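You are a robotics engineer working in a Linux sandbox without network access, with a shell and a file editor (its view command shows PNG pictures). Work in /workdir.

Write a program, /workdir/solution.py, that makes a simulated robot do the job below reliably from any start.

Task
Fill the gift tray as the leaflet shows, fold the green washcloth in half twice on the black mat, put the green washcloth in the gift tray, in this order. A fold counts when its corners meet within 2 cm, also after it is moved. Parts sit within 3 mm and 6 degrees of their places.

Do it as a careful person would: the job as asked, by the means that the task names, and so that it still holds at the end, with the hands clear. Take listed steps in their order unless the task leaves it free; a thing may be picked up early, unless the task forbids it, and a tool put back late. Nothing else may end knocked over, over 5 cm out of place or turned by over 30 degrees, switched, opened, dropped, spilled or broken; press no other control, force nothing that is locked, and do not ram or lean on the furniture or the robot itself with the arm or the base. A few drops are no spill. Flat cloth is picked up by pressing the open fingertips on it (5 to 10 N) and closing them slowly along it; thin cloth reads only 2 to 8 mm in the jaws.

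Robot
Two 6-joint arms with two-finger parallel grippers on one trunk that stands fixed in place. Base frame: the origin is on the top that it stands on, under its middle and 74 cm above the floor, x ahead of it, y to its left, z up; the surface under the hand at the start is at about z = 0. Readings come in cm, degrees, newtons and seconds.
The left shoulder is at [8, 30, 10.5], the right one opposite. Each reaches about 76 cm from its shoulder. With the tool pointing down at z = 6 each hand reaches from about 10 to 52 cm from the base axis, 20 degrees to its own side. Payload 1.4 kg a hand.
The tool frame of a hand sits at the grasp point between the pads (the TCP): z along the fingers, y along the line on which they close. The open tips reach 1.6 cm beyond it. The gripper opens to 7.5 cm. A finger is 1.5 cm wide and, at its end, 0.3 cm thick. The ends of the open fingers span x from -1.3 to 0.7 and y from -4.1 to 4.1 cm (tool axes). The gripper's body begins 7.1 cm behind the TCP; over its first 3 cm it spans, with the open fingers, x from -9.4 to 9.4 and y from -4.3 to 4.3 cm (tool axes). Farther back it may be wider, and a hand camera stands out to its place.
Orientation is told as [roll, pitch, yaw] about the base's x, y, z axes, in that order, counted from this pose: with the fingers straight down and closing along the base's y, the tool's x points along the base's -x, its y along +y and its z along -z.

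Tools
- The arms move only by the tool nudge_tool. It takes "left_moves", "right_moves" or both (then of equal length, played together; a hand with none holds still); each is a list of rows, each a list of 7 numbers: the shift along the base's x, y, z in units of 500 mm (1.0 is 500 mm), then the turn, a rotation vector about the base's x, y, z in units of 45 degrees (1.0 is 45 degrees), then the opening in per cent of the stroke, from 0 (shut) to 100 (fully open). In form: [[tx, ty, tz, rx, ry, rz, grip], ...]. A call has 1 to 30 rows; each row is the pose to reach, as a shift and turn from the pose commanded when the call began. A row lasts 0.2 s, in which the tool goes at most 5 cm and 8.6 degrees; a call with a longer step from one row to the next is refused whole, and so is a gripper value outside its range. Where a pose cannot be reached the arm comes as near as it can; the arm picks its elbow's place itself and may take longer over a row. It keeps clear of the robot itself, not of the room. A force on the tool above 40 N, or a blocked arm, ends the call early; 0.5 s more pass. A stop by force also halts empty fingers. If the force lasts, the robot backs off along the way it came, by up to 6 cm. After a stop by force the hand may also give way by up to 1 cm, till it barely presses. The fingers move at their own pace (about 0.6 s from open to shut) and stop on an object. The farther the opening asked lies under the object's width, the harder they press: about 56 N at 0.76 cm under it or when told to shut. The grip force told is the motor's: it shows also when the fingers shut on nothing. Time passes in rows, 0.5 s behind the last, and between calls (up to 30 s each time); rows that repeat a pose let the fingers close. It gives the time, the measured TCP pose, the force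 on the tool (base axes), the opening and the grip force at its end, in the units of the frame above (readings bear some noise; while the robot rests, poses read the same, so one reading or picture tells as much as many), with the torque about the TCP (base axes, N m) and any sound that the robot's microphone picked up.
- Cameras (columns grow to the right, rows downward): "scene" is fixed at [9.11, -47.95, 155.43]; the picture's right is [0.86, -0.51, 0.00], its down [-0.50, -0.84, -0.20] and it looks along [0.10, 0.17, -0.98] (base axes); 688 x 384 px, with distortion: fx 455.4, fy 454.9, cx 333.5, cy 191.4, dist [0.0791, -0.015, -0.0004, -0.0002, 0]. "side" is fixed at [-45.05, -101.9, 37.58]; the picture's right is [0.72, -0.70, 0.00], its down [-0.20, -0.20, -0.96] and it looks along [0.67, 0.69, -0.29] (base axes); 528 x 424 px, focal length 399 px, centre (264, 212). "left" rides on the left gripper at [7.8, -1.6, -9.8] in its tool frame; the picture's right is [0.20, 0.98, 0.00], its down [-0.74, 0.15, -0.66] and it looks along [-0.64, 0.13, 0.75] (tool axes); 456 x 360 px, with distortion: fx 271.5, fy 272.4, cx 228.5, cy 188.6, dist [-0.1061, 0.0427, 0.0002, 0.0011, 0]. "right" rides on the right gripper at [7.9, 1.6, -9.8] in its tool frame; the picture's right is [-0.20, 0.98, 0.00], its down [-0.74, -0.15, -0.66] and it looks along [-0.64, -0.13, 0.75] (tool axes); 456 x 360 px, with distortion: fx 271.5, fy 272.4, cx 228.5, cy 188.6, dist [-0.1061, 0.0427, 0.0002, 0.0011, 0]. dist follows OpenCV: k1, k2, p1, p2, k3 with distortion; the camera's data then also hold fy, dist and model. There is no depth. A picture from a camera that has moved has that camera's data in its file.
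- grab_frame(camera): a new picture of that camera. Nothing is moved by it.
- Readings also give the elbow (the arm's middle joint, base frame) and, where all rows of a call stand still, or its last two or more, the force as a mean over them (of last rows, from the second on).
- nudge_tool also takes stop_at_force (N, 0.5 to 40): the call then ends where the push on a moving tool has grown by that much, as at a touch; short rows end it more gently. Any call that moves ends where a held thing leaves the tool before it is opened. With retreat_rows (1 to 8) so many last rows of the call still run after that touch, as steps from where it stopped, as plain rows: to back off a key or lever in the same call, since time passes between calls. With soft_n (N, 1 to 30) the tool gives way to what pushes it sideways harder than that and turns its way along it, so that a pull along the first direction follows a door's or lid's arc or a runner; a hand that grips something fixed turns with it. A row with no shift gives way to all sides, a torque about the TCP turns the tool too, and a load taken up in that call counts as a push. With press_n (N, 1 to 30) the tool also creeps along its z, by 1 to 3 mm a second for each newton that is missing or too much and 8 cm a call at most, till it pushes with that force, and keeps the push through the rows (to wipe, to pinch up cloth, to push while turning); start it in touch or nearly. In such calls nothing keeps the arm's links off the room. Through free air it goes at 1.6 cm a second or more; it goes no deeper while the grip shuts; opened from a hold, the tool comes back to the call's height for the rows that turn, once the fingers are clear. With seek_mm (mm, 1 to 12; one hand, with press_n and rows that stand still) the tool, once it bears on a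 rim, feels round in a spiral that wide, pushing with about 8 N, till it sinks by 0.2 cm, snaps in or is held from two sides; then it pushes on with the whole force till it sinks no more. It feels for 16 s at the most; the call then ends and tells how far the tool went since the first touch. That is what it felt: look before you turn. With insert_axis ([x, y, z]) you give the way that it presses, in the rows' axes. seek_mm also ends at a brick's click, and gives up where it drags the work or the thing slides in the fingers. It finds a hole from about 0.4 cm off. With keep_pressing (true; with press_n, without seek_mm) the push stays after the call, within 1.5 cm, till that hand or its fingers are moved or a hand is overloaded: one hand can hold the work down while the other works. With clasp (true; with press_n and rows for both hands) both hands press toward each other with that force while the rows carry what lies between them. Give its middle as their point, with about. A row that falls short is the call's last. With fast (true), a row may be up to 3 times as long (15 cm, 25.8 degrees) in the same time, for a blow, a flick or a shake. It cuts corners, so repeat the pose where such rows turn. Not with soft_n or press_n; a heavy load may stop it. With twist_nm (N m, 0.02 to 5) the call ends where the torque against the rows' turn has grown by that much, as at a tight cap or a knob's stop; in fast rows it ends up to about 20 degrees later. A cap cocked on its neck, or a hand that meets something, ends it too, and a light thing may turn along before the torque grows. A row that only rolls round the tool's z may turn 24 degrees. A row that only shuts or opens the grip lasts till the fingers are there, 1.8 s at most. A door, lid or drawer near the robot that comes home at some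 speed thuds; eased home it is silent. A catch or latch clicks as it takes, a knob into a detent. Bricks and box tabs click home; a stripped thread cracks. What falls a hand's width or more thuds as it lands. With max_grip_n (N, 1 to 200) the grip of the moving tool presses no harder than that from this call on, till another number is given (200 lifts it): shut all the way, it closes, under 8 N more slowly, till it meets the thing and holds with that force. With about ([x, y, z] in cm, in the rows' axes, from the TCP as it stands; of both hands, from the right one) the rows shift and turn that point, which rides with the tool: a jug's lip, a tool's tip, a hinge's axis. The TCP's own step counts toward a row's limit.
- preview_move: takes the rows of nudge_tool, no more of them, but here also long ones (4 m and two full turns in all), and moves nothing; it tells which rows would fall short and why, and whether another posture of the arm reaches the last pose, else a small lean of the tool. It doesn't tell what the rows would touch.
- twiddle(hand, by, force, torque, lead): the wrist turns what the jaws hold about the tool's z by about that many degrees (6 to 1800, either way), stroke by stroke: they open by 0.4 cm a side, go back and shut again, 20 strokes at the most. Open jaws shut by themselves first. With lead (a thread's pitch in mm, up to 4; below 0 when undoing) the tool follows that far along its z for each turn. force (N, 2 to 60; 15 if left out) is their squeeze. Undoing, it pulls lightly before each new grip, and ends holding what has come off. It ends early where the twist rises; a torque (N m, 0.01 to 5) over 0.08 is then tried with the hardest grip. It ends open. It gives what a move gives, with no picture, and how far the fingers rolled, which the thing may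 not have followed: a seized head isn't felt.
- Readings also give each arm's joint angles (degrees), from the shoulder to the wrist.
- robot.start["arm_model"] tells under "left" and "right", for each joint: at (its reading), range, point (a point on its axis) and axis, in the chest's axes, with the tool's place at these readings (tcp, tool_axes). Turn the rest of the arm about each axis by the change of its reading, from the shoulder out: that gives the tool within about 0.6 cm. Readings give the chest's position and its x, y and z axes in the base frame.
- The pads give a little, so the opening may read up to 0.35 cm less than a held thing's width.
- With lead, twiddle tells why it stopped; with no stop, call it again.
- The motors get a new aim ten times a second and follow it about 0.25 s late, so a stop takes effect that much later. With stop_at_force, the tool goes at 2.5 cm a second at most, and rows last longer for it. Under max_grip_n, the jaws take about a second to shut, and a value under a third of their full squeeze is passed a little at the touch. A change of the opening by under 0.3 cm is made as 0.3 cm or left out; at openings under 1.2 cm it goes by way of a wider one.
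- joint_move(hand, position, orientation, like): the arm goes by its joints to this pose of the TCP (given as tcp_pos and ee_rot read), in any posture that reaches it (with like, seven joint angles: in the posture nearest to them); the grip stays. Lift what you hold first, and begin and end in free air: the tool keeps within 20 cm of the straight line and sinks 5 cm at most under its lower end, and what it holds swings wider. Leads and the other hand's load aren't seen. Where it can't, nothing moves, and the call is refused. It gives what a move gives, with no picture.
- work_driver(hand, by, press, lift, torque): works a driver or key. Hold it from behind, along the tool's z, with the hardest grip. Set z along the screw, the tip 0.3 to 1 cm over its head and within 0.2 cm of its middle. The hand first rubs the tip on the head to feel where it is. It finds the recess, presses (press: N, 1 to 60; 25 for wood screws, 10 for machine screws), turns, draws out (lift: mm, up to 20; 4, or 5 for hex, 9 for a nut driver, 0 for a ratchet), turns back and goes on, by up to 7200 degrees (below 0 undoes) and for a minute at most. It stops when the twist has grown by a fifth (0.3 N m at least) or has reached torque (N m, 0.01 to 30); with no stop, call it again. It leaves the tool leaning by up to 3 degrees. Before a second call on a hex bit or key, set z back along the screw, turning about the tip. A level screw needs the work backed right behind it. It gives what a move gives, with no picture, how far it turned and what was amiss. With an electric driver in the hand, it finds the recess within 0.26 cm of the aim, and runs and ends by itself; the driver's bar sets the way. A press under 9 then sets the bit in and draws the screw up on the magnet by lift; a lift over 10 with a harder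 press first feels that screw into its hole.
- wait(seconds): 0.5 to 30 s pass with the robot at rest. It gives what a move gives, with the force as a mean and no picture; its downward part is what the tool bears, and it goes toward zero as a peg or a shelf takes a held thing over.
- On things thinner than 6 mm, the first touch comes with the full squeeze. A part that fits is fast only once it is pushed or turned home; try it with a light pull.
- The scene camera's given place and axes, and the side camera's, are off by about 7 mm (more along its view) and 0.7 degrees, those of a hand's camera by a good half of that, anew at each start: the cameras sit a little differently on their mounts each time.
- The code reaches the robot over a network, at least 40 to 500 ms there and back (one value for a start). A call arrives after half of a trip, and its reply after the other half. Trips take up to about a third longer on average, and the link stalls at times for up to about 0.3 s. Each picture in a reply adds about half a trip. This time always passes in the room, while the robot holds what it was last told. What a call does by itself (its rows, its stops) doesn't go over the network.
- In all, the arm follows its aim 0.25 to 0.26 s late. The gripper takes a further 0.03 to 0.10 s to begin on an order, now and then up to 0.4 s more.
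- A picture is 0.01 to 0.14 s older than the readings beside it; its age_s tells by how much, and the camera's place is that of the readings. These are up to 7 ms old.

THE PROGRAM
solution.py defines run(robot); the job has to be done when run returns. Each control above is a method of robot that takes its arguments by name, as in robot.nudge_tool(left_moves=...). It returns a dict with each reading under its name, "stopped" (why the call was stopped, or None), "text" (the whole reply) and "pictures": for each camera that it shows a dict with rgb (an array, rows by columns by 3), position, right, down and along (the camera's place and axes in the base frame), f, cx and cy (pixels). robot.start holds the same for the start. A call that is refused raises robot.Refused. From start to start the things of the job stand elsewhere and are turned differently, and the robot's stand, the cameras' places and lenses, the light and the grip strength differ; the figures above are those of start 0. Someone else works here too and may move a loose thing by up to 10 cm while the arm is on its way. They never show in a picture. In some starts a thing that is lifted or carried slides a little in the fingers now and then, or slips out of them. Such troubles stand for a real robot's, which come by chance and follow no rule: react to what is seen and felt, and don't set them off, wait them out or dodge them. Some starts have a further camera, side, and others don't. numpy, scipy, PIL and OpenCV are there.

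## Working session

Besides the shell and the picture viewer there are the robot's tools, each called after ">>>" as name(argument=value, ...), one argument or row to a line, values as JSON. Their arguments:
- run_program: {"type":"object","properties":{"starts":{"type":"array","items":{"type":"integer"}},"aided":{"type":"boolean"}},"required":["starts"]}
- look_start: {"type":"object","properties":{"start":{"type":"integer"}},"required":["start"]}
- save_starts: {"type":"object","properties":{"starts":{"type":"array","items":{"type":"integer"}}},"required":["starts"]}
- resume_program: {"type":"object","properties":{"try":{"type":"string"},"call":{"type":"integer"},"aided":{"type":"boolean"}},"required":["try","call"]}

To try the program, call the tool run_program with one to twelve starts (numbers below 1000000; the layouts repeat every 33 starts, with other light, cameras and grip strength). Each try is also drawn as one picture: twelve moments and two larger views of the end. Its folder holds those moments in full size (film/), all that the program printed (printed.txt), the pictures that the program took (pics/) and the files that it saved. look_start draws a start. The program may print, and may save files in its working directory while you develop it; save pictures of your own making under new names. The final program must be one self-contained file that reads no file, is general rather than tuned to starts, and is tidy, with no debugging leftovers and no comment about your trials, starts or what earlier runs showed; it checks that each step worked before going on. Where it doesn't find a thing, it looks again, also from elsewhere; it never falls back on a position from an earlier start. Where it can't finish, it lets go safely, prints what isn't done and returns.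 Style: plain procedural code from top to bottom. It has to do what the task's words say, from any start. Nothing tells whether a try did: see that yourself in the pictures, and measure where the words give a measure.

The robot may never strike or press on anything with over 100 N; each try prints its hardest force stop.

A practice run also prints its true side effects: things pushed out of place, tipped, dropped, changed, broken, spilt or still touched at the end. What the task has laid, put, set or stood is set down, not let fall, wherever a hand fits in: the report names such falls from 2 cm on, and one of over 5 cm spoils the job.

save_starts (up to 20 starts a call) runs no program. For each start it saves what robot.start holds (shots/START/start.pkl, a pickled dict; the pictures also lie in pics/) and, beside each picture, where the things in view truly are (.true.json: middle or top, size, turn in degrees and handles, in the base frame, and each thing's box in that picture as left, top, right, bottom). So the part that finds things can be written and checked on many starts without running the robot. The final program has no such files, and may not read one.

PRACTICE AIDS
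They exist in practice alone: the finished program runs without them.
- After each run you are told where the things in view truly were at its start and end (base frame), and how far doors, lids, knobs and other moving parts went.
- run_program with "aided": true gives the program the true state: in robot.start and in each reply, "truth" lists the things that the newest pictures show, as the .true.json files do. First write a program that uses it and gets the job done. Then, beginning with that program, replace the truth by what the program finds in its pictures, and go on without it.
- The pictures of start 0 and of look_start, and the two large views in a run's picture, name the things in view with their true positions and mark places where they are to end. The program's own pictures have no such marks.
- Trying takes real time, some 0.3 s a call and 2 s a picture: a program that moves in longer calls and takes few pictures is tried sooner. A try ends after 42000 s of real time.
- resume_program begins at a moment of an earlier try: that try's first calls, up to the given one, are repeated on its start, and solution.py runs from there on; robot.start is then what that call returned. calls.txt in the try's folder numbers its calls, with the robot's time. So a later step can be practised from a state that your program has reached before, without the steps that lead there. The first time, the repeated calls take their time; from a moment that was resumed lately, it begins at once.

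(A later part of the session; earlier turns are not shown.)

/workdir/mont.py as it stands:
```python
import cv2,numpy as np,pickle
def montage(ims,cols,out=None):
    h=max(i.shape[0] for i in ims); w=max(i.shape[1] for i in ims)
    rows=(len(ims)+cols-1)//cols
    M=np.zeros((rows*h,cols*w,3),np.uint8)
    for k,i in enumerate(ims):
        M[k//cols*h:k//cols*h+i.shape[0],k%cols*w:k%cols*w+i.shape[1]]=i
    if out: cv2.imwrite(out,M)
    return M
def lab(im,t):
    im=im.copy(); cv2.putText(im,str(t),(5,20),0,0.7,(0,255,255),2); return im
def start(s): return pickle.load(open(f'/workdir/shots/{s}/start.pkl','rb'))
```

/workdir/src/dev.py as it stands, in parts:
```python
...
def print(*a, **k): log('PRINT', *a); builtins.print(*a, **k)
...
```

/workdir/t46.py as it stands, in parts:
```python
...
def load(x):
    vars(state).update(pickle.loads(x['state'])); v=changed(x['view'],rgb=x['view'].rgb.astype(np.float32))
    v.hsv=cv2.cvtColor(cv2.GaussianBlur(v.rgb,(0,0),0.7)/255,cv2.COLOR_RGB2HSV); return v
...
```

```bash
cd /workdir; cat src/a_core.py src/c_motion.py src/w_run.py
```

```text
"""Fill the gift tray, fold the washcloth twice and lay it in the tray.

Lengths are in cm. A pose is a 4 x 4 matrix in the base frame. The arms' readings are
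a few degrees off, so every hand picture of the tray or the mat refines a model of that
error, and all poses below are true poses unless they are called 'read'.
"""
from itertools import combinations, permutations, product
from types import SimpleNamespace

import cv2
import numpy as np
from scipy.spatial.transform import Rotation

# The robot.
SIDE = {'left': 1, 'right': -1}
UP = np.array([0.0, 0.0, 1.0])
DOWN = [0, 0, -1]
FLAT = np.array([1.0, 1.0, 0.0])
POINTING_DOWN = np.diag([-1.0, 1.0, -1.0])
SHOULDER_RADIUS, UPPER_ARM, FOREARM, WRIST_LINK = 2.0, 26.4, 25.23, 7.46
WRIST_CENTRE = np.array([-4.4, 0.0, -16.5])
JOINT_LOW = np.radians([-140, -80, 14, -84, -80, -113])
JOINT_HIGH = np.radians([140, 110, 152, 84, 80, 113])
ELBOW_OFFSET = np.radians(13.75)
OPEN = 7.5
TIP = 1.4
FINGER_ENDS = np.array([[-0.7, 0.0, TIP], [0.7, 0.0, TIP]])
REACH = 68
TABLE_BACK = -9
MAST_RADIUS = 4.8
FOOT_SIZE = np.array([7.5, 20.5, 4.0])

# The things of the job.
TRAY_SIZE = np.array([24.4, 28.4, 2.8])
TRAY_WALL = 0.6
STRIP_EDGE = -6.4
BAY_CENTRE = np.array([0.0, 3.6, 0.6])
BAY_SIZE = np.array([23.2, 20.0, 30.0])
RECESSES = np.array([[x, -10.3, 2.65] for x in (9.0, 3.0, -3.0, -9.0)])
RECESS_RADIUS = 2.59
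MAT_SIZE = np.array([31.0, 32.0, 0.3])
LEAFLET_SIZE, PROP_SIZE = np.array([32.0, 42.0, 1.0]), np.array([32.0, 27.0, 16.0])
LEAFLET_SLOPE = np.radians(57)
DRAWING_CENTRE, DRAWING_SCALE = np.array([6.55, -10.1, 0.0]), 0.443
CLOTH_SIZE = np.array([28.3, 28.3, 0.6])
CORNER_SIGNS = np.array([[-1, 1, 0], [-1, -1, 0], [1, -1, 0], [1, 1, 0]])
CANDLES = ('blue', 'purple', 'cream', 'pink')
SIZES = {'glass': (2.5, 3.5), **{colour: (2.07, 5.95) for colour in CANDLES}}
WICK, ROUNDING = 0.8, 0.05
GRIP_HEIGHT = {'glass': 3.4, **{colour: 5.2 for colour in CANDLES}}
SEAT_HEIGHT = {'glass': 1.6, **{colour: 2.15 for colour in CANDLES}}
PILE_HEIGHT = {1: 0.6, 2: 1.0, 4: 2.0}
PILE_SIDES = {layers: CLOTH_SIZE[0] / np.array(parts)
              for layers, parts in ((1, [1, 1, 1, 1]), (2, [1, 2, 1, 2]), (4, [2, 2, 2, 2]))}

# How cloth of one, two and four layers is pinched at an edge.
#   depth, margin: how far in the inner finger stands, and how far out the outer one
#   pile, tilt: how much higher the inner finger stands, and the greatest tilt for that
#   lead: by what share of the stroke the hand runs ahead, since the soft arm lags behind
#   lean, force: the hand's lean and its push
#   gap, hold: the least gap of a good pinch, when it is made and while it is carried
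PINCHES = {
    1: SimpleNamespace(depth=3.2, margin=1.1, pile=0.3, tilt=5, lead=0.055,
                       lean=18, force=7, gap=0.29, hold=0.12),
    2: SimpleNamespace(depth=3.6, margin=1.4, pile=0.5, tilt=10, lead=0.05,
                       lean=3, force=7, gap=0.55, hold=0.5),
    4: SimpleNamespace(depth=5.2, margin=1.3, pile=1.25, tilt=22, lead=0.11,
                       lean=5, force=4, gap=0.62, hold=0.12)}
PINCH_ATTEMPTS = 5

# How much more lead a stroke needs that runs toward the arm's base.
SPLAY = 0.07

# What a fully outstretched arm adds to a pinch's lead and depth, and to the length of the fold.
STRETCHED = SimpleNamespace(lead=0.12, depth=0.3, shift=0.25)

# How much wider the hand comes down where the cloth lies close to the mat's edge.
SPARE = 0.8

# How far a pinch usually drags the cloth; any more has gone into the jaws and will unroll.
USUAL_DRAG = 1.2

# From what height a folded edge sinks straight onto its place.
LAST_DROP = 1.5

# By how many degrees the folded cloth twists as it hangs from its corner.
TWIST = 5

# Hue and its spread (degrees), least and greatest saturation, least brightness.
COLOURS = {'glass': (15, 17, 0.2, 2, 0.12), 'wood': (31, 6, 0.32, 2, 0.12),
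           'cloth': (135, 45, 0.13, 2, 0.12), 'blue': (212, 14, 0.3, 2, 0.2),
           'purple': (265, 20, 0.25, 2, 0.2), 'pink': (339, 18, 0.2, 2, 0.25),
           'cream': (48, 18, 0.075, 0.3, 0.33)}

# The hand's lean as it takes a fallen part, and as it lets that part rock onto its foot.
RIGHTING_LEANS = 45, -33

# How far from its middle an end of a fallen part is judged, and how uneven a foot looks at most.
PLAIN_FOOT = {'glass': (2.0, 0.52), 'blue': (0.9, 0.12), 'purple': (0.9, 0.12),
              'cream': (0.9, 0.055), 'pink': (0.9, 0.12)}

# A grasp that costs more than this has too little room for comfort.
TIGHT = 100

# A part whose place is known better than this is sure; any other is worth a closer look.
SURE = 1.2

# What the pictures refine: name -> how far off it may be at first (cm and radians).
ARM_DOUBT = [1.0, 0.5, 0.5] + list(np.radians([0.4, 1.0, 0.6, 0.8, 0.6, 2.7, 2.2, 2.7]))
MOUNT_DOUBT = [0.4, 0.4, 0.4] + list(np.radians([0.6] * 3))
FIXED_DOUBT = [0.8, 0.8, 0.8] + list(np.radians([0.8] * 3))
PLACE_DOUBT = [2.5, 2.5, np.radians(4)]
DOUBT = {'left': ARM_DOUBT, 'right': ARM_DOUBT,
         'left camera': MOUNT_DOUBT, 'right camera': MOUNT_DOUBT,
         'scene camera': FIXED_DOUBT, 'side camera': FIXED_DOUBT,
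         'tray': PLACE_DOUBT, 'mat': PLACE_DOUBT}
PLAY = [0.12, 0.12, 0.12] + list(np.radians([0.3] * 3))
SLOT = {name: np.arange(end - len(DOUBT[name]), end)
        for name, end in zip(DOUBT, np.cumsum([len(d) for d in DOUBT.values()]))}

state = SimpleNamespace()


class GiveUp(Exception):
    """A step cannot be finished."""


def changed(thing, **changes):
    return SimpleNamespace(**{**vars(thing), **changes})


# ---------------------------------------------------------------- poses and kinematics

def norm(vectors):
    return np.linalg.norm(vectors, axis=-1)


def unit(vectors):
    return vectors / np.maximum(norm(vectors)[..., None], 1e-9)


def make_pose(position, rotation):
    shape = np.broadcast_shapes(np.shape(position)[:-1], np.shape(rotation)[:-2])
    pose = np.zeros(shape + (4, 4))
    pose[..., :3, :3], pose[..., :3, 3], pose[..., 3, 3] = rotation, position, 1.0
    return pose


def translation(shift):
    return make_pose(shift, np.eye(3))


def small_pose(six):
    return make_pose(six[:3], cv2.Rodrigues(np.array(six[3:], float))[0])


def flat_pose(place):
    return small_pose([place[0], place[1], 0.0, 0.0, 0.0, place[2]])


def tool_pose(position, yaw=0.0, lean=0.0):
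    """The hand faces along yaw, camera behind; lean tips the fingers forward (degrees)."""
    angles = np.stack(np.broadcast_arrays(yaw, np.negative(lean)), -1)
    turn = Rotation.from_euler('ZY', angles, degrees=True).as_matrix()
    return make_pose(position, turn @ POINTING_DOWN)


def shifted(pose, shift):
    return make_pose(pose[..., :3, 3] + shift, pose[..., :3, :3])


def apply(pose, points):
    return np.asarray(points) @ np.swapaxes(pose[..., :3, :3], -1, -2) + (
        pose[:3, 3] if pose.ndim == 2 else pose[..., None, :3, 3])


def yaw_of(direction):
    return np.degrees(np.arctan2(direction[..., 1], direction[..., 0]))


def turn_between(first, second):
    """Rotation vector in degrees that takes the first pose to the second."""
    turn = second[..., :3, :3] @ np.swapaxes(first[..., :3, :3], -1, -2)
    return Rotation.from_matrix(turn).as_rotvec(degrees=True)


def arm_plane(swing):
    """The outward and the sideways direction of an arm that is swung by this angle."""
    zero = np.zeros_like(swing)
    return (np.stack([np.cos(swing), np.sin(swing), zero], -1),
            np.stack([-np.sin(swing), np.cos(swing), zero], -1))


def along_yaw(yaw):
    return arm_plane(np.radians(yaw))[0]


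def tilted(outward, angle):
    return outward * np.sin(angle)[..., None] + UP * np.cos(angle)[..., None]


def joints_of(hand, pose):
    """Swing, shoulder, elbow, wrist pitch, wrist yaw and roll; the elbow is 0 out of reach."""
    tool_x, tool_z = pose[..., :3, 0], pose[..., :3, 2]
    wrist = pose[..., :3, 3] + pose[..., :3, :3] @ WRIST_CENTRE - state.base[hand]
    swing = np.arctan2(wrist[..., 1], wrist[..., 0])
    outward, sideways = arm_plane(swing)
    pitch = np.arctan2((tool_z * outward).sum(-1), tool_z[..., 2]) % (2 * np.pi)
    out = (wrist * outward).sum(-1) - SHOULDER_RADIUS - WRIST_LINK * np.sin(pitch)
    high = wrist[..., 2] - WRIST_LINK * np.cos(pitch)
    cosine = (out ** 2 + high ** 2 - UPPER_ARM ** 2 - FOREARM ** 2) / (2 * UPPER_ARM * FOREARM)
    elbow = np.arccos(np.clip(cosine, -1, 1))
    shoulder = np.arctan2(out, high) - np.arctan2(FOREARM * np.sin(elbow),
                                                  UPPER_ARM + FOREARM * np.cos(elbow))
    unrolled = tilted(outward, pitch + np.pi / 2)
    roll = np.arctan2((tool_x * np.cross(tool_z, unrolled)).sum(-1), (tool_x * unrolled).sum(-1))
    return np.stack([swing, shoulder, elbow, pitch - shoulder - elbow - ELBOW_OFFSET,
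                     np.arcsin(np.clip((tool_z * sideways).sum(-1), -1, 1)), roll], -1)


def arm_points(hand, joints):
    """Shoulder, elbow, wrist pitch axis and wrist centre."""
    outward = arm_plane(joints[..., 0])[0]
    forearm = joints[..., 1] + joints[..., 2]
    shoulder = state.base[hand] + SHOULDER_RADIUS * outward
    elbow = shoulder + UPPER_ARM * tilted(outward, joints[..., 1])
    wrist = elbow + FOREARM * tilted(outward, forearm)
    return shoulder, elbow, wrist, wrist + WRIST_LINK * tilted(
        outward, forearm + joints[..., 3] + ELBOW_OFFSET)


def pose_from(hand, joints):
    outward, sideways = arm_plane(joints[..., 0])
    pitch = joints[..., 1:4].sum(-1) + ELBOW_OFFSET
    yaw, roll = joints[..., 4:5], joints[..., 5:6]
    tool_z = tilted(outward, pitch) * np.cos(yaw) + sideways * np.sin(yaw)
    unrolled = tilted(outward, pitch + np.pi / 2)
    tool_x = unrolled * np.cos(roll) + np.cross(tool_z, unrolled) * np.sin(roll)
    rotation = np.stack([tool_x, np.cross(tool_z, tool_x), tool_z], -1)
    return make_pose(arm_points(hand, joints)[3] - rotation @ WRIST_CENTRE, rotation)


def stand_error(hand, error):
    """The first five of an arm's errors shift and tilt its stand; the rest offset its joints."""
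    foot = translation(state.base[hand] * FLAT)
    return foot @ small_pose(np.r_[error[:5], 0.0]) @ np.linalg.inv(foot)


def true_from_read(hand, read, error):
    return stand_error(hand, error) @ pose_from(hand, joints_of(hand, read) + error[5:])


def read_joints(hand, pose):
    error = known(hand)
    return joints_of(hand, np.linalg.inv(stand_error(hand, error)) @ pose) - error[5:]


def reachable(hand, pose):
    joints = read_joints(hand, pose)
    return ((joints > JOINT_LOW) & (joints < JOINT_HIGH)).all(-1)


def known(name):
    return state.estimate[SLOT[name]]


def read_pose(hand):
    angles = state.reading[hand + '_ee_rot']
    turn = Rotation.from_euler('xyz', angles, degrees=True).as_matrix()
    return make_pose(state.reading[hand + '_tcp_pos'], turn @ POINTING_DOWN)


def hand_pose(hand):
    return true_from_read(hand, read_pose(hand), known(hand))


def finger_gap(hand):
    return state.reading[hand + '_finger_gap']


# ---------------------------------------------------------------- keeping clear

def hand_balls(hand, opening):
    """The hand as balls (x, y, z, radius) in the tool's frame."""
    balls = []
    for z, back, thick in ((1.6, -0.6, 0.3), (0.4, -1.5, 0.5), (-0.8, -2.4, 0.7), (-2, -3.3, 1.0),
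                           (-3.4, -5.2, 1.5), (-4.8, -9.4, 2.1), (-7, -9.4, 2.2)):
        for x in np.linspace(back, 0.8, int(2.5 - back / 1.5)):
            balls += [[x, side * (opening / 2 + y), z, 0] for side in (1, -1) for y in (0, thick)]
    balls += [[x, y, -7.6, 1.3] for x in (-8, -4.4, -1) for y in (-4, 0, 4)]
    balls += [[-4.4, 0, z, 3.3] for z in (-10, -13, -16.5)]
    camera = state.mount[hand][:3, 3]
    balls += [[*point, 0.7] for point in np.linspace([-1, 0, -11], camera, 4, endpoint=False)]
    return np.array(balls + [[*camera, 1.9]])


def to_post(points, foot, radius, height, axis=UP):
    along = (points - foot) @ axis
    out = norm(points - foot - along[..., None] * axis) - radius
    above = abs(along - height / 2) - height / 2
    return np.hypot(out.clip(0), above.clip(0)) + np.minimum(np.maximum(out, above), 0)


def to_box(points, pose, size):
    beyond = abs((points - pose[:3, 3]) @ pose[:3, :3]) - np.asarray(size) / 2
    return norm(np.maximum(beyond, 0)) + np.minimum(beyond.max(-1), 0)


def to_rod(points, first, last, radius):
    along = (last - first)[..., None, :]
    offset = points - first[..., None, :]
    share = np.clip((offset * along).sum(-1) / (along ** 2).sum(-1), 0, 1)
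    return norm(offset - share[..., None] * along) - radius


def to_things(points, skip=()):
    """The distance from these points to the nearest thing around, other than those skipped."""
    away = [to_post(points, np.zeros(3), MAST_RADIUS, 150)]
    away += [to_post(points, part.foot, SIZES[part.kind][0],
                     SIZES[part.kind][1] + WICK * (part.kind in CANDLES), part.axis)
             for part in state.parts if not any(part is other for other in skip)]
    boxes = {name: to_box(points, *box) for name, box in obstacles().items()}
    boxes['tray'] = np.maximum(boxes['tray'], -to_box(points, *bay_box()))
    return np.min(away + [distances for name, distances in boxes.items() if name not in skip], 0)


def clearance(hand, poses, opening, skip=(), load=None):
    """The least distance from the arm, and from what it holds, to the things around."""
    joints = joints_of(hand, poses)
    shoulder, elbow, wrist, centre = arm_points(hand, joints)
    balls = hand_balls(hand, opening)
    if load is not None:
        balls = np.vstack([balls, load])
    pitch = joints[..., 1:4].sum(-1) + ELBOW_OFFSET
    motor = centre + 6.5 * tilted(arm_plane(joints[..., 0])[0], pitch - np.pi / 2)
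    arm = np.stack([motor, wrist, (2 * wrist + elbow) / 3, (wrist + 2 * elbow) / 3], -2)
    own = apply(poses, balls[:, :3])
    around = to_things(np.concatenate([own, arm], -2), skip) - np.r_[balls[:, 3], [4.2] * 4]
    itself = np.minimum(to_rod(own, shoulder, elbow, 4.0),
                        to_post(own, state.base[hand] * FLAT, 5.0, 13))
    return np.minimum(around.min(-1), (itself - balls[:, 3]).min(-1))


def bay_box():
    """The free room over the floor of the tray's bay."""
    return flat_pose(known('tray')) @ translation(BAY_CENTRE), BAY_SIZE


def obstacles():
    boxes = {'tray': (shifted(flat_pose(known('tray')), UP * TRAY_SIZE[2] / 2), TRAY_SIZE)}
    for hand, base in state.base.items():
        boxes[hand + ' foot'] = translation(base * FLAT), FOOT_SIZE
    if state.leaflet is not None:
        for name, size in (('leaflet', LEAFLET_SIZE), ('prop', PROP_SIZE)):
            boxes[name] = state.leaflet @ translation(size * [0.5, 0, -0.5] + 0.5 * UP), size
    return boxes


# ---------------------------------------------------------------- moving

def between(first, last, count):
    """Evenly spaced poses after the first, up to the last."""
    shares = np.arange(1, count + 1)[:, None] / count
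    turns = Rotation.from_rotvec(shares * turn_between(first, last), degrees=True).as_matrix()
    return make_pose(first[:3, 3] + shares * (last[:3, 3] - first[:3, 3]), turns @ first[:3, :3])


def eased(hand, poses):
    """The poses, tipped outward or inward by as little as brings them within reach."""
    poses = np.array(poses)
    leans = np.radians(sorted(np.arange(-30, 70), key=abs))
    for k in np.flatnonzero(~reachable(hand, poses)):
        sideways = arm_plane(joints_of(hand, poses[k])[0])[1]
        turns = Rotation.from_rotvec(-leans[:, None] * sideways).as_matrix()
        options = make_pose(poses[k, :3, 3], turns @ poses[k, :3, :3])
        poses[k] = options[reachable(hand, options).argmax()]
    return poses


def follow(paths, step=3.5):
    """Moves the hands together through their lists of poses; returns why it stopped, if so."""
    reads = {hand: np.array([read_pose(hand), *pose_from(hand, read_joints(hand, np.array(path)))])
             for hand, path in paths.items()}
    sizes = np.max([np.maximum(norm(np.diff(read[:, :3, 3], axis=0)) / step,
                               norm(turn_between(read[:-1], read[1:])) / 7.5)
                    for read in reads.values()], 0)
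    counts = np.maximum(np.ceil(sizes), 1).astype(int)
    dense = {hand: np.concatenate([read[:1], *map(between, read, read[1:], counts)])
             for hand, read in reads.items()}
    for first in range(0, counts.sum(), 30):
        rows = {hand: rows_for(poses[first], poses[first + 1:first + 31], state.opening[hand])
                for hand, poses in dense.items()}
        if nudge(rows):
            break
    return state.reading['stopped']


def rows_for(origin, poses, openings):
    grips = np.clip(np.broadcast_to(openings, len(poses)) / OPEN * 100, 0, 100)
    shifts = poses[:, :3, 3] - origin[:3, 3]
    return np.column_stack([shifts / 50, turn_between(origin, poses) / 45, grips])


def still_rows(openings):
    return rows_for(np.eye(4), translation(np.zeros((len(openings), 3))), openings)


def nudge(rows, **options):
    moves = {hand + '_moves': np.round(table, 5).tolist() for hand, table in rows.items()}
    state.reading = state.robot.nudge_tool(**moves, **options)
    return state.reading['stopped']


def grip(hands, openings, **options):
    """Works the fingers through these openings while the hands stand still."""
    state.opening.update({hand: openings[-1] for hand in hands})
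    return nudge({hand: still_rows(openings) for hand in hands}, **options)


def press_down(hands, force, rows, **options):
    """Lets the hands sink till they bear with this force, for the time of so many rows."""
    return nudge({hand: still_rows([state.opening[hand]] * rows) for hand in hands},
                 press_n=force, insert_axis=DOWN, **options)


def settle(goals, within):
    """Makes up for the joints' sag and friction till the hands are this near to their goals."""
    for _ in range(3):
        off = {hand: [goal] for hand, goal in goals.items()
               if norm(hand_pose(hand)[:3, 3] - goal[:3, 3]) > within
               or norm(turn_between(hand_pose(hand), goal)) > 1}
        if not off:
            break
        follow(off)


def aim(view, pose):
    """The goal that brings the hand to a pose that was measured in its latest picture."""
    return hand_pose(view.camera) @ np.linalg.inv(tool_in(view)) @ pose


def swing_path(hand, first, last, height):
    """Up to this height, round the arm's base with the arm drawn in, and down to the last pose."""
    raised = eased(hand, [shifted(end, UP * max(height - end[2, 3], 0)) for end in (first, last)])
    joints = joints_of(hand, raised)
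    offsets = raised[:, :3, 3] - state.base[hand]
    polar = np.column_stack([np.hypot(offsets[:, 0], offsets[:, 1]),
                             np.arctan2(offsets[:, 1], offsets[:, 0]), raised[:, 2, 3]])
    radius, angle, level = np.linspace(*polar, 61).T
    radius = radius.min() + (radius - radius.min()) ** 3 / max(np.ptp(radius), 0.01) ** 2
    places = state.base[hand] * FLAT + radius[:, None] * arm_plane(angle)[0] + level[:, None] * UP
    across = make_pose(places, pose_from(hand, np.linspace(*joints, 61))[:, :3, :3])
    legs = [np.concatenate([[first], between(first, raised[0], 15)]), across,
            np.concatenate([raised[1:], between(raised[1], last, 15)])]
    return [eased(hand, leg) for leg in legs]


def thinned(leg):
    """As few of a fine path's poses as make rows of a brisk length."""
    lengths = np.maximum(norm(np.diff(leg[:, :3, 3], axis=0)) / 3.0,
                         norm(turn_between(leg[:-1], leg[1:])) / 6.3)
    gone = np.r_[0, np.cumsum(lengths)]
    marks = np.linspace(0, gone[-1], int(np.ceil(gone[-1] - 0.02)) + 1)[1:]
    return list(leg[abs(gone - marks[:, None]).argmin(1)])


def plan_travel(hand, goal, lowest, load):
    """A way to the goal at the lowest height that keeps clear of everything."""
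    here, opening = hand_pose(hand), state.opening[hand]
    ends = clearance(hand, np.array([here, goal]), opening, load=load)
    needs = min(ends[0] - 0.3, 1.0), min(ends.min() + 1.0, 1.8), min(ends[1] - 0.3, 1.0)
    best_room, best = -np.inf, None
    for height in np.arange(max(min(here[2, 3], goal[2, 3], 25), lowest), 26, 1.5):
        legs = swing_path(hand, here, goal, height)
        room = min(clearance(hand, leg, opening, load=load).min() - need
                   for leg, need in zip(legs, needs))
        if room > best_room + 0.05:
            best_room, best = room, legs
        if room >= 0:
            break
    up, across, down = (thinned(leg) for leg in best)
    return up + up[-1:] + across + (across[-1:] if down else []) + down + [goal]


def travel(goals, opening=None, load=None):
    """Takes one or both hands through free air to their goals, or till the load slips out."""
    if opening is not None:
        state.opening.update({hand: opening for hand in goals})
    for lowest in (0, 18):
        paths = {hand: plan_travel(hand, goal, lowest, load) for hand, goal in goals.items()}
        length = max(len(path) for path in paths.values())
        stopped = follow({hand: path + path[-1:] * (length - len(path))
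                          for hand, path in paths.items()})
        if not stopped or load is not None and 'held' in stopped:
            return
    raise GiveUp("something is in the arm's way")


def heading(hand, point):
    """Yaw in degrees of the way from the arm's base to the point."""
    return yaw_of(point - state.base[hand])


# ---------------------------------------------------------------- the job

def clear_hands():
    """Sets down whatever a hand still holds, and takes both hands back to where they began."""
    for hand in SIDE:
        if state.opening[hand] == 0:
            if finger_gap(hand) > 0.12:
                press_down([hand], 5, 30)
            grip([hand], [min(finger_gap(hand) + 1.5, OPEN)] * 2)
            follow({hand: eased(hand, [backed_off(hand_pose(hand), 7)])}, step=2)
    for hand in sorted(SIDE, key=at_rest):
        travel({hand: state.home[hand]}, OPEN)


def run(robot):
    start_up(robot)
    to_do = ['fill the gift tray', 'fold the washcloth', 'fold it again', 'put it in the tray']
    try:
        find_tray_and_mat()
        fill_tray()
        to_do.pop(0)
        corners = first_fold(see_cloth(on_mat(CORNER_SIGNS * CLOTH_SIZE / 2 + UP * MAT_SIZE[2]), 1))
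        to_do.pop(0)
        corners = second_fold(corners)
        to_do.pop(0)
        put_in_tray(corners)
        print('Done: the tray is filled and the folded washcloth lies in it.')
    except (GiveUp, robot.Refused) as reason:
        print(f'Not done: {", ".join(to_do)} ({reason}).')
    try:
        clear_hands()
    except (GiveUp, robot.Refused) as reason:
        print(f'Not done: clear the hands ({reason}).')
```

```bash
cd /workdir; cat src/b_fit.py; cat src/dev.py; head -30 runs/030_start408/calls.txt
```

```text
# ---------------------------------------------------------------- pictures

def given_pose(picture):
    return make_pose(picture['position'],
                     np.column_stack([picture['right'], picture['down'], picture['along']]))


def make_view(camera, picture):
    """A picture with its lens, its best known pose, and which pixels the hand hides."""
    rgb = np.asarray(picture['rgb'], np.float32)[..., :3]
    lens = np.array([[picture['f'], 0, picture['cx']],
                     [0, picture.get('fy', picture['f']), picture['cy']], [0, 0, 1.0]])
    view = SimpleNamespace(camera=camera, rgb=rgb * white_balance(camera, rgb), lens=lens,
                           dist=np.array(picture.get('dist', np.zeros(5)), float),
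                           given=given_pose(picture), hidden=np.zeros(rgb.shape[:2], np.uint8))
    view.hsv = cv2.cvtColor(cv2.GaussianBlur(view.rgb, (0, 0), 0.7) / 255, cv2.COLOR_RGB2HSV)
    if camera in SIDE:
        view.read = view.given @ np.linalg.inv(state.mount[camera])
        view.gap = finger_gap(camera)
        for hull in hand_hulls(view.gap):
            cover(view.hidden, view, apply(np.linalg.inv(camera_in_tool(camera)), hull), 5)
    view.pose = camera_pose(view, state.estimate, np.zeros(6))
    return view


def look(camera):
    return make_view(camera, state.robot.grab_frame(camera=camera)['pictures'][camera])


def white_balance(camera, rgb):
    """Channel gains that make the table grey, from all of this camera's pictures so far."""
    pixels = cv2.blur(rgb, (5, 5))[::6, ::6].reshape(-1, 3)
    high, low = pixels.max(1), pixels.min(1)
    grey = pixels[(low > 0.72 * high) & (low > 90) & (high < 245)]
    state.greys[camera] = np.vstack([state.greys.get(camera, np.ones((1, 3))), grey])[-20000:]
    greys = state.greys[camera]
    return np.median(greys.mean(1, keepdims=True) / greys, 0).astype(np.float32)


def camera_in_tool(hand, estimate=None):
    estimate = state.estimate if estimate is None else estimate
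    return state.mount[hand] @ small_pose(estimate[SLOT[hand + ' camera']])


def camera_pose(view, estimate, play):
    if view.camera not in SIDE:
        return view.given @ small_pose(estimate[SLOT[view.camera + ' camera']] + 0.1 * play)
    tool = true_from_read(view.camera, view.read, estimate[SLOT[view.camera]])
    return tool @ small_pose(play) @ camera_in_tool(view.camera, estimate)


def tool_in(view):
    """Where the hand truly was when its camera took this picture."""
    return view.pose @ np.linalg.inv(camera_in_tool(view.camera))


def project(view, points):
    """Pixels of points given in the camera's frame; far off the picture if out of view."""
    flat = np.clip(points[..., :2] / np.maximum(points[..., 2:], 0.05), -30, 30)
    x, y = flat[..., 0], flat[..., 1]
    k1, k2, p1, p2, k3 = view.dist
    r2 = np.minimum(x * x + y * y, 2.0)
    gain = 1 + r2 * (k1 + r2 * (k2 + r2 * k3))
    bent = np.stack([x * gain + 2 * p1 * x * y + p2 * (r2 + 2 * x * x),
                     y * gain + 2 * p2 * x * y + p1 * (r2 + 2 * y * y)], -1)
    return bent * view.lens[[0, 1], [0, 1]] + view.lens[:2, 2]


def pixels_of(view, points):
    return project(view, (np.asarray(points) - view.pose[:3, 3]) @ view.pose[:3, :3])


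def sample(image, pixels, outside=0.0):
    where = pixels.reshape(len(pixels), -1, 2).astype(np.float32)
    values = cv2.remap(image, where, None, cv2.INTER_LINEAR, borderValue=(outside,) * 4)
    return values.reshape(pixels.shape[:-1] + image.shape[2:])


def in_sight(view, pixels):
    return sample(view.hidden.astype(np.float32), pixels, 1.0) < 0.01


def cover(mask, view, points, margin):
    """Marks the outline of a convex body, given in the camera's frame."""
    halfway = (points[:, None] + points) / 2
    outline = cv2.convexHull(project(view, halfway.reshape(-1, 3)).round().astype(np.int32))
    cv2.fillConvexPoly(mask, outline, 1)
    if margin:
        cv2.polylines(mask, [outline], True, 1, 2 * margin)


def hand_hulls(gap):
    """Convex pieces of the fingers and the palm, in the tool's frame."""
    tip = [[0.7, 0, 1.4], [-0.6, 0, 1.4], [0.7, 0.3, 1.4], [0.8, 0.7, -1.4], [0.8, 0, -2.2],
           [-3.3, 0, -2.2]]
    root = [[0.8, 0.7, -1.4], [0.8, 0, -1.4], [-3.3, 0, -2.2], [0.9, 2.2, -4.9], [0.9, 2.0, -6.8],
            [0.9, 0, -6.8], [-6, 0, -4.6], [-9.4, 0, -5.6], [-9.4, 2.0, -6.8]]
    palm = [[x, y, z] for x in (-9, 0.3) for y in (-5, 5) for z in (-6.8, -9)]
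    return [(np.array(piece) + [0, gap / 2, 0]) * [1, side, 1]
            for piece in (tip, root) for side in (1, -1)] + [np.array(palm)]


# ---------------------------------------------------------------- fitting edges
# An outline is an array with a row for each edge point: its place, the edge's direction,
# the direction across it, and the mix of red, green and blue that grows along the latter.

BRIGHTER = np.array([0.3, 0.5, 0.2])
LESS_BROWN = np.array([-0.5, 0.0, 1.0])


def straight_edge(first, last, across, tint, count):
    points = np.linspace(first, last, 2 * count + 1)[1::2]
    common = np.array([unit(points[-1] - points[0]), across, tint])
    return np.concatenate([points[:, None], np.tile(common, (count, 1, 1))], 1)


def round_edge(centre, radius, tint, count):
    outward, sideways = arm_plane(np.linspace(0, 2 * np.pi, count, endpoint=False))
    return np.stack([centre + radius * outward, sideways, outward, np.tile(tint, (count, 1))], 1)


def box_edge(size, eye, tint):
    """The outline of a flat box as seen from the eye."""
    edges = []
    for outward, sideways in zip(*arm_plane(np.arange(4) * np.pi / 2)):
        middle, half = outward * size / 2, sideways * size * 0.485
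        if (eye - middle) @ outward < 0:
            middle = middle + UP * size[2]
        edges.append(straight_edge(middle - half, middle + half, outward, tint, 48))
    return np.concatenate(edges)


def placed(pose, outline):
    result = outline.copy()
    result[:, :3] = outline[:, :3] @ pose[:3, :3].T
    result[:, 0] += pose[:3, 3]
    return result


def in_picture(view, outline):
    """Pixels of an outline given in the camera's frame, and the directions across it."""
    pixels = project(view, outline[:, 0])
    along = unit(project(view, outline[:, 0] + 0.01 * outline[:, 1]) - pixels)
    across = along[:, ::-1] * [-1, 1]
    outward = project(view, outline[:, 0] + 0.01 * outline[:, 2]) - pixels
    return pixels, across * np.sign((across * outward).sum(1))[:, None]


def find_edges(image, pixels, across, tint, reach):
    """How far across from each pixel the steepest rise lies, and how steep it is."""
    steps = np.arange(-reach - 1, reach + 1.01, 0.5)
    along = across[:, ::-1] * [-1, 1]
    line = pixels[:, None] + steps[:, None] * across[:, None]
    colours = sum(sample(image, line + side * along[:, None]) for side in (-1.5, 0, 1.5)) / 3
    profile = (colours * tint[:, None]).sum(-1)
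    slope = profile[:, 2:] - profile[:, :-2]
    best = np.clip(slope.argmax(1), 1, slope.shape[1] - 2)
    before, peak, after = (slope[np.arange(len(best)), best + k] for k in (-1, 0, 1))
    fine = (before - after) / np.minimum(2 * (before - 2 * peak + after), -1e-9)
    return steps[best + 1] + 0.5 * np.clip(fine, -1, 1), peak


def sweep_edges(view, pixels, across, tint, reach):
    """The shift and roll of the picture that best lays all points on edges, as their offsets."""
    soft = cv2.GaussianBlur(view.rgb, (0, 0), 1 + reach / 20)
    free = (1 - view.hidden)[..., None]
    slope_x, slope_y = np.gradient(soft, axis=1) * free, np.gradient(soft, axis=0) * free
    steps = np.linspace(-reach, reach, 25)
    shifts = np.stack(np.meshgrid(steps, steps), -1).reshape(-1, 1, 2)
    rolled = (pixels - pixels.mean(0))[:, ::-1] * [-1, 1]
    best_score, best = -np.inf, None
    for roll in np.radians(np.arange(-6, 6.1, 2)):
        moves = shifts + roll * rolled
        slope = (sample(slope_x, pixels + moves) * across[:, :1]
                 + sample(slope_y, pixels + moves) * across[:, 1:])
        score = np.clip((slope * tint).sum(-1), -2, 2).sum(1)
        if score.max() > best_score:
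            best_score, best = score.max(), moves[score.argmax()]
    return (best * across).sum(1)


def fit_outline(view, outline_for, guess, doubt, reaches, sweep=0, image=None, start=None):
    """Finds the values that lay outline_for(values), in the camera's frame, on the edges.

    Returns the values, their covariance, and how many of the points in sight fit.
    """
    image = cv2.GaussianBlur(view.rgb if image is None else image, (0, 0), 0.7)
    values, prior = guess if start is None else start, np.linalg.inv(doubt)
    for stage, reach in enumerate(([reaches[0]] if sweep else []) + list(reaches)):
        outline = outline_for(values)
        pixels, across = in_picture(view, outline)
        seen = in_sight(view, pixels)
        if seen.sum() < 8:
            return SimpleNamespace(values=guess, doubt=doubt, count=0, share=0.0)
        pixels, across, tint = pixels[seen], across[seen], outline[seen, 3]
        if sweep and stage == 0:
            offsets, trust = sweep_edges(view, pixels, across, tint, sweep), 1.0
        else:
            offsets, slope = find_edges(image, pixels, across, tint, reach)
            edges = pixels + offsets[:, None] * across
            trust = np.clip((slope - 1) / 5, 0, 1) * in_sight(view, edges)
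        effect = np.column_stack([
            ((project(view, outline_for(values + step)[seen, 0]) - pixels) * across).sum(1) / 1e-5
            for step in 1e-5 * np.eye(len(values))])
        change, width = np.zeros(len(values)), reach / 3
        for _ in range(5):
            weight = trust / (1 + ((offsets - effect @ change) / width) ** 2) / (2 * width) ** 2
            normal = effect.T @ (effect * weight[:, None]) + prior
            pull = effect.T @ (weight * offsets) - prior @ (values - guess)
            change = np.linalg.solve(normal, pull)
        values = values + change
    fits = (abs(offsets - effect @ change) < 1.0) & (trust > 0.2)
    return SimpleNamespace(values=values, doubt=np.linalg.inv(normal), count=fits.sum(),
                           share=fits.mean())


# ---------------------------------------------------------------- calibration

def on_tray(points):
    return apply(flat_pose(known('tray')), points)


def from_tray(points):
    return apply(np.linalg.inv(flat_pose(known('tray'))), points)


def on_mat(points):
    return apply(flat_pose(known('mat')), points)


def from_mat(points):
    return apply(np.linalg.inv(flat_pose(known('mat'))), points)


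def absorb(slots, fit):
    """Takes a fit of these slots of the estimate over, and what follows for the others."""
    count, before = len(slots), state.doubt[np.ix_(slots, slots)]
    gain = state.doubt[:, slots] @ np.linalg.inv(before)
    state.estimate = state.estimate + gain @ (fit.values[:count] - state.estimate[slots])
    doubt = state.doubt - gain @ (before - fit.doubt[:count, :count]) @ gain.T
    state.doubt = (doubt + doubt.T) / 2


def doubt_tray(distance):
    """Allows for the tray having been pushed by about this much."""
    state.doubt[SLOT['tray'], SLOT['tray']] += np.square([distance, distance, distance / 20])


def finger_outline(gap):
    """Those edges of the fingers that the hand's camera sees against the background."""
    pieces = [([0.678, 0.299, 1.18], [0.775, 0.661, -1.32], [0, 1, 0], 10),
              ([0.784, 0.768, -1.67], [0.836, 1.9, -4.52], [0, 1, 0], 12),
              ([-0.75, 0, 1.17], [-3.1, 0, -2.03], [0, -1, 0], 12),
              ([0.45, 0, 1.38], [-0.35, 0, 1.41], [0, -1, 0], 4),
              ([0.67, 0.11, 1.38], [0.67, 0.16, 1.38], [0, 0, 1], 2)]
    aside = np.array([0, gap / 2, 0])
    return np.concatenate([
        straight_edge((first + aside) * side, (last + aside) * side, across * side, BRIGHTER, count)
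        for side in np.array([[1, 1, 1], [1, -1, 1]]) for first, last, across, count in pieces])


def register_fingers(view):
    """Finds from the open fingers' outline how the camera sits on the hand."""
    hand, outline = view.camera, finger_outline(view.gap)
    slots = SLOT[hand + ' camera']
    bare = changed(view, hidden=np.zeros_like(view.hidden))
    fit = fit_outline(
        bare, lambda mount: placed(np.linalg.inv(state.mount[hand] @ small_pose(mount)), outline),
        state.estimate[slots], state.doubt[np.ix_(slots, slots)], (25, 16, 10, 6, 3, 2, 2),
        image=np.repeat(view.rgb.max(2, keepdims=True), 3, 2))
    if fit.share > 0.7:
        absorb(slots, fit)
    return fit.share > 0.7


def tray_outline(eye):
    edges = [box_edge(TRAY_SIZE, eye, LESS_BROWN)]
    if eye[1] < STRIP_EDGE:
        end = np.array([TRAY_SIZE[0] / 2 - TRAY_WALL, STRIP_EDGE, TRAY_SIZE[2]])
        edges.append(straight_edge(end * [-1, 1, 1], end, [0, -1, 0], BRIGHTER, 40))
    for centre, glass in zip(RECESSES, state.seated):
        if glass is None:
            rim = round_edge(centre, RECESS_RADIUS, BRIGHTER, 40)
            to_eye = eye - rim[:, 0]
            edges.append(rim[(to_eye * rim[:, 2]).sum(1) < 0.9 * to_eye[:, 2]])
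    return np.concatenate(edges)


def register(view):
    """Refines the view's pose and the whole estimate by the tray's and the mat's edges."""
    names = [view.camera + ' camera', 'tray', 'mat'] + [view.camera] * (view.camera in SIDE)
    slots = np.concatenate([SLOT[name] for name in names])
    eye = view.pose[:3, 3]
    outlines = {'tray': tray_outline(from_tray(eye)),
                'mat': box_edge(MAT_SIZE, from_mat(eye), BRIGHTER)}

    def outline_for(values):
        estimate = state.estimate.copy()
        estimate[slots] = values[:-6]
        into_camera = np.linalg.inv(camera_pose(view, estimate, values[-6:]))
        return np.concatenate([placed(into_camera @ flat_pose(estimate[SLOT[name]]), outline)
                               for name, outline in outlines.items()])

    doubt = np.diag(np.r_[np.zeros(len(slots)), np.square(PLAY)])
    doubt[:-6, :-6] = state.doubt[np.ix_(slots, slots)]
    guess, bare = np.r_[state.estimate[slots], np.zeros(6)], without(view, state.parts)
    sweep, known_before = 45 if view.camera in SIDE else 8, view.camera in state.registered
    draws = np.random.default_rng(0).multivariate_normal(guess, doubt, 1 if known_before else 8)
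    fit = None
    for start, reach in [(guess, 0)] * known_before + [(start, sweep) for start in [guess, *draws]]:
        tried = fit_outline(bare, outline_for, guess, doubt, (12, 9, 6, 4, 2.5, 2, 2), reach,
                            start=start)
        if fit is None or (tried.count >= 40
                           and tried.count * tried.share > 1.1 * fit.count * fit.share):
            fit, enough = tried, 40 if reach else 20
        if fit.share > 0.82 or fit.count <= 40 * fit.share:
            break
    view.fit = fit
    if fit.count < enough or fit.share < 0.62:
        return False
    absorb(slots, fit)
    state.registered.add(view.camera)
    view.pose = camera_pose(view, state.estimate, fit.values[-6:])
    return True


def start_up(robot):
    start = robot.start
    state.robot, state.reading = robot, start
    state.base = {hand: start['arm_model'][hand]['point'][0] * FLAT + start['chest position']
                  for hand in SIDE}
    state.mount = {hand: np.linalg.inv(read_pose(hand)) @ given_pose(start['pictures'][hand])
                   for hand in SIDE}
    state.home = {hand: read_pose(hand) for hand in SIDE}
    state.opening = {hand: finger_gap(hand) for hand in SIDE}
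    state.doubt = np.diag(np.square(np.concatenate(list(DOUBT.values()))))
    state.estimate = np.zeros(len(state.doubt))
    state.greys, state.registered = {}, set()
    state.parts, state.leaflet = [], None
    state.seated = [None] * len(RECESSES)


# ======================= development wrapper (not part of the final program)
import os, pickle, builtins, traceback, time as _time
np.set_printoptions(precision=2, suppress=True, linewidth=220)
_out = open('out.txt', 'w')
def cloth_truth():
    t = true('green washcloth')
    if not t: return ''
    c = np.array(t[0]['own_corners']); d = np.linalg.norm(c[:, None, :2] - c[:, :2], axis=2)
    return 'TRUE %s f1 %.1f %.1f all %.1f' % (c.tolist(), d[0, 3], d[1, 2], d.max())
def log(*a): builtins.print(*a, file=_out, flush=True)
def print(*a, **k): log('PRINT', *a); builtins.print(*a, **k)
START = int(os.getcwd().split('start')[-1].split('_')[0]) if 'start' in os.getcwd() else 0
LOG = []; TRUTH = {}; TAG = ['']
def true(name): return TRUTH.get(name, [])
def snapshot(): return {k: pickle.loads(pickle.dumps(v)) for k, v in vars(state).items() if k not in ('robot', 'greys', 'reading', 'views')}
class Spy:
    def __init__(s, robot):
        s.robot = robot; s.start = robot.start; s.n = 0; s.last = s.lean(robot.start); s.see(robot.start)
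        LOG.append(dict(kind='start', start={k: v for k, v in robot.start.items()}))
    def lean(s, r): return {k: v for k, v in r.items() if k not in ('pictures', 'truth', 'text', 'arm_model')}
    def see(s, r):
        if r.get('truth'):
            for n in {t['name'] for t in r['truth']}: TRUTH[n] = [t for t in r['truth'] if t['name'] == n]
    def __getattr__(s, name):
        if name == 'Refused': return s.robot.Refused
        def call(**k):
            t = _time.time(); r = getattr(s.robot, name)(**k); s.n += 1; s.see(r)
            if name == 'grab_frame':
                import inspect
                who = '<'.join(f.function for f in inspect.stack(0)[1:5] if f.function not in ('look', 'call'))
                LOG.append(dict(kind='pic', n=s.n, cam=k['camera'], tag=TAG[0], who=who, pic=r['pictures'][k['camera']], truth=r.get('truth'), r=s.last, state=snapshot()))
                log(f"#{s.n} pic {k['camera']} {who}")
            elif name != 'preview_move':
                s.last = s.lean(r); hs = [h for h in SIDE if h + '_moves' in k] or list(SIDE)
                extra = r["text"].split("chest axes")[-1].split("]]", 1)[-1].replace("\n", " ").strip()[:260]
                n = len(k.get(hs[0] + '_moves', []))
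                LOG.append(dict(kind='move', n=s.n, args=k, r=s.last, extra=extra))
                log(f"#{s.n} t={r['time_s']} {n}r {_time.time()-t:.0f}s", {a: b for a, b in k.items() if 'moves' not in a} or '', *[f"| {h[0]} {r[h+'_tcp_pos']} {r[h+'_ee_rot']} F{r[h+'_force']} g{r[h+'_finger_gap']}" for h in hs], r['stopped'] or '', extra)
            return r
        return call
def run(robot):
    try: MAIN(Spy(robot))
    except Exception: log(traceback.format_exc()); builtins.print('EXC', traceback.format_exc()[-300:])
    finally: pickle.dump(LOG, open('log.pkl', 'wb'))
def TRUE_MAT(): return np.array([29.8, 1.5 + 30 * (START % 33 in (13, 19, 24)), 0])
def dev_look(hand): look(hand); return ''
1 3.5 s nudge_tool
2 3.6 s grab_frame
3 6.9 s nudge_tool
4 7.0 s grab_frame
5 10.1 s nudge_tool
6 10.1 s grab_frame
7 13.4 s nudge_tool
8 13.5 s grab_frame
9 15.7 s nudge_tool
10 15.8 s grab_frame
11 18.1 s nudge_tool
12 18.1 s grab_frame
13 20.9 s nudge_tool
14 20.9 s grab_frame
15 24.1 s nudge_tool
16 24.1 s grab_frame
17 28.1 s nudge_tool
18 28.1 s grab_frame
19 32.9 s nudge_tool
20 32.9 s grab_frame
21 37.3 s nudge_tool
22 37.3 s grab_frame
23 40.0 s nudge_tool
24 40.0 s grab_frame
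25 42.9 s nudge_tool
26 43.0 s grab_frame
27 45.8 s nudge_tool
28 45.9 s grab_frame
29 50.2 s nudge_tool
30 50.2 s grab_frame
```

```bash
cd /workdir; cat > t81.py <<'E'
import cv2,glob,json,numpy as np
from mont import *
fs=sorted(glob.glob('runs/030_start408/pics/*_right.png'))
out=[]
for f in fs:
    j=json.load(open(f[:-3]+'json')); p=np.array([57.1,-51,3.4])-j['position']
    c=np.array([p@j['right'],p@j['down'],p@j['along']])
    if c[2]>0:
        u,v=c[:2]/c[2]*j['f']+[j['cx'],j['cy']]
        if 0<u<456 and 0<v<330 and c[2]<36:
            im=cv2.imread(f); out.append((c[2],lab(im,f.split('/')[-1][:3]+' %.0f'%c[2])))
print(len(out))
montage([o[1] for o in out[:6]+out[-6:]],4,'v/a.png')
E
python3 t81.py
```

```text
47
```

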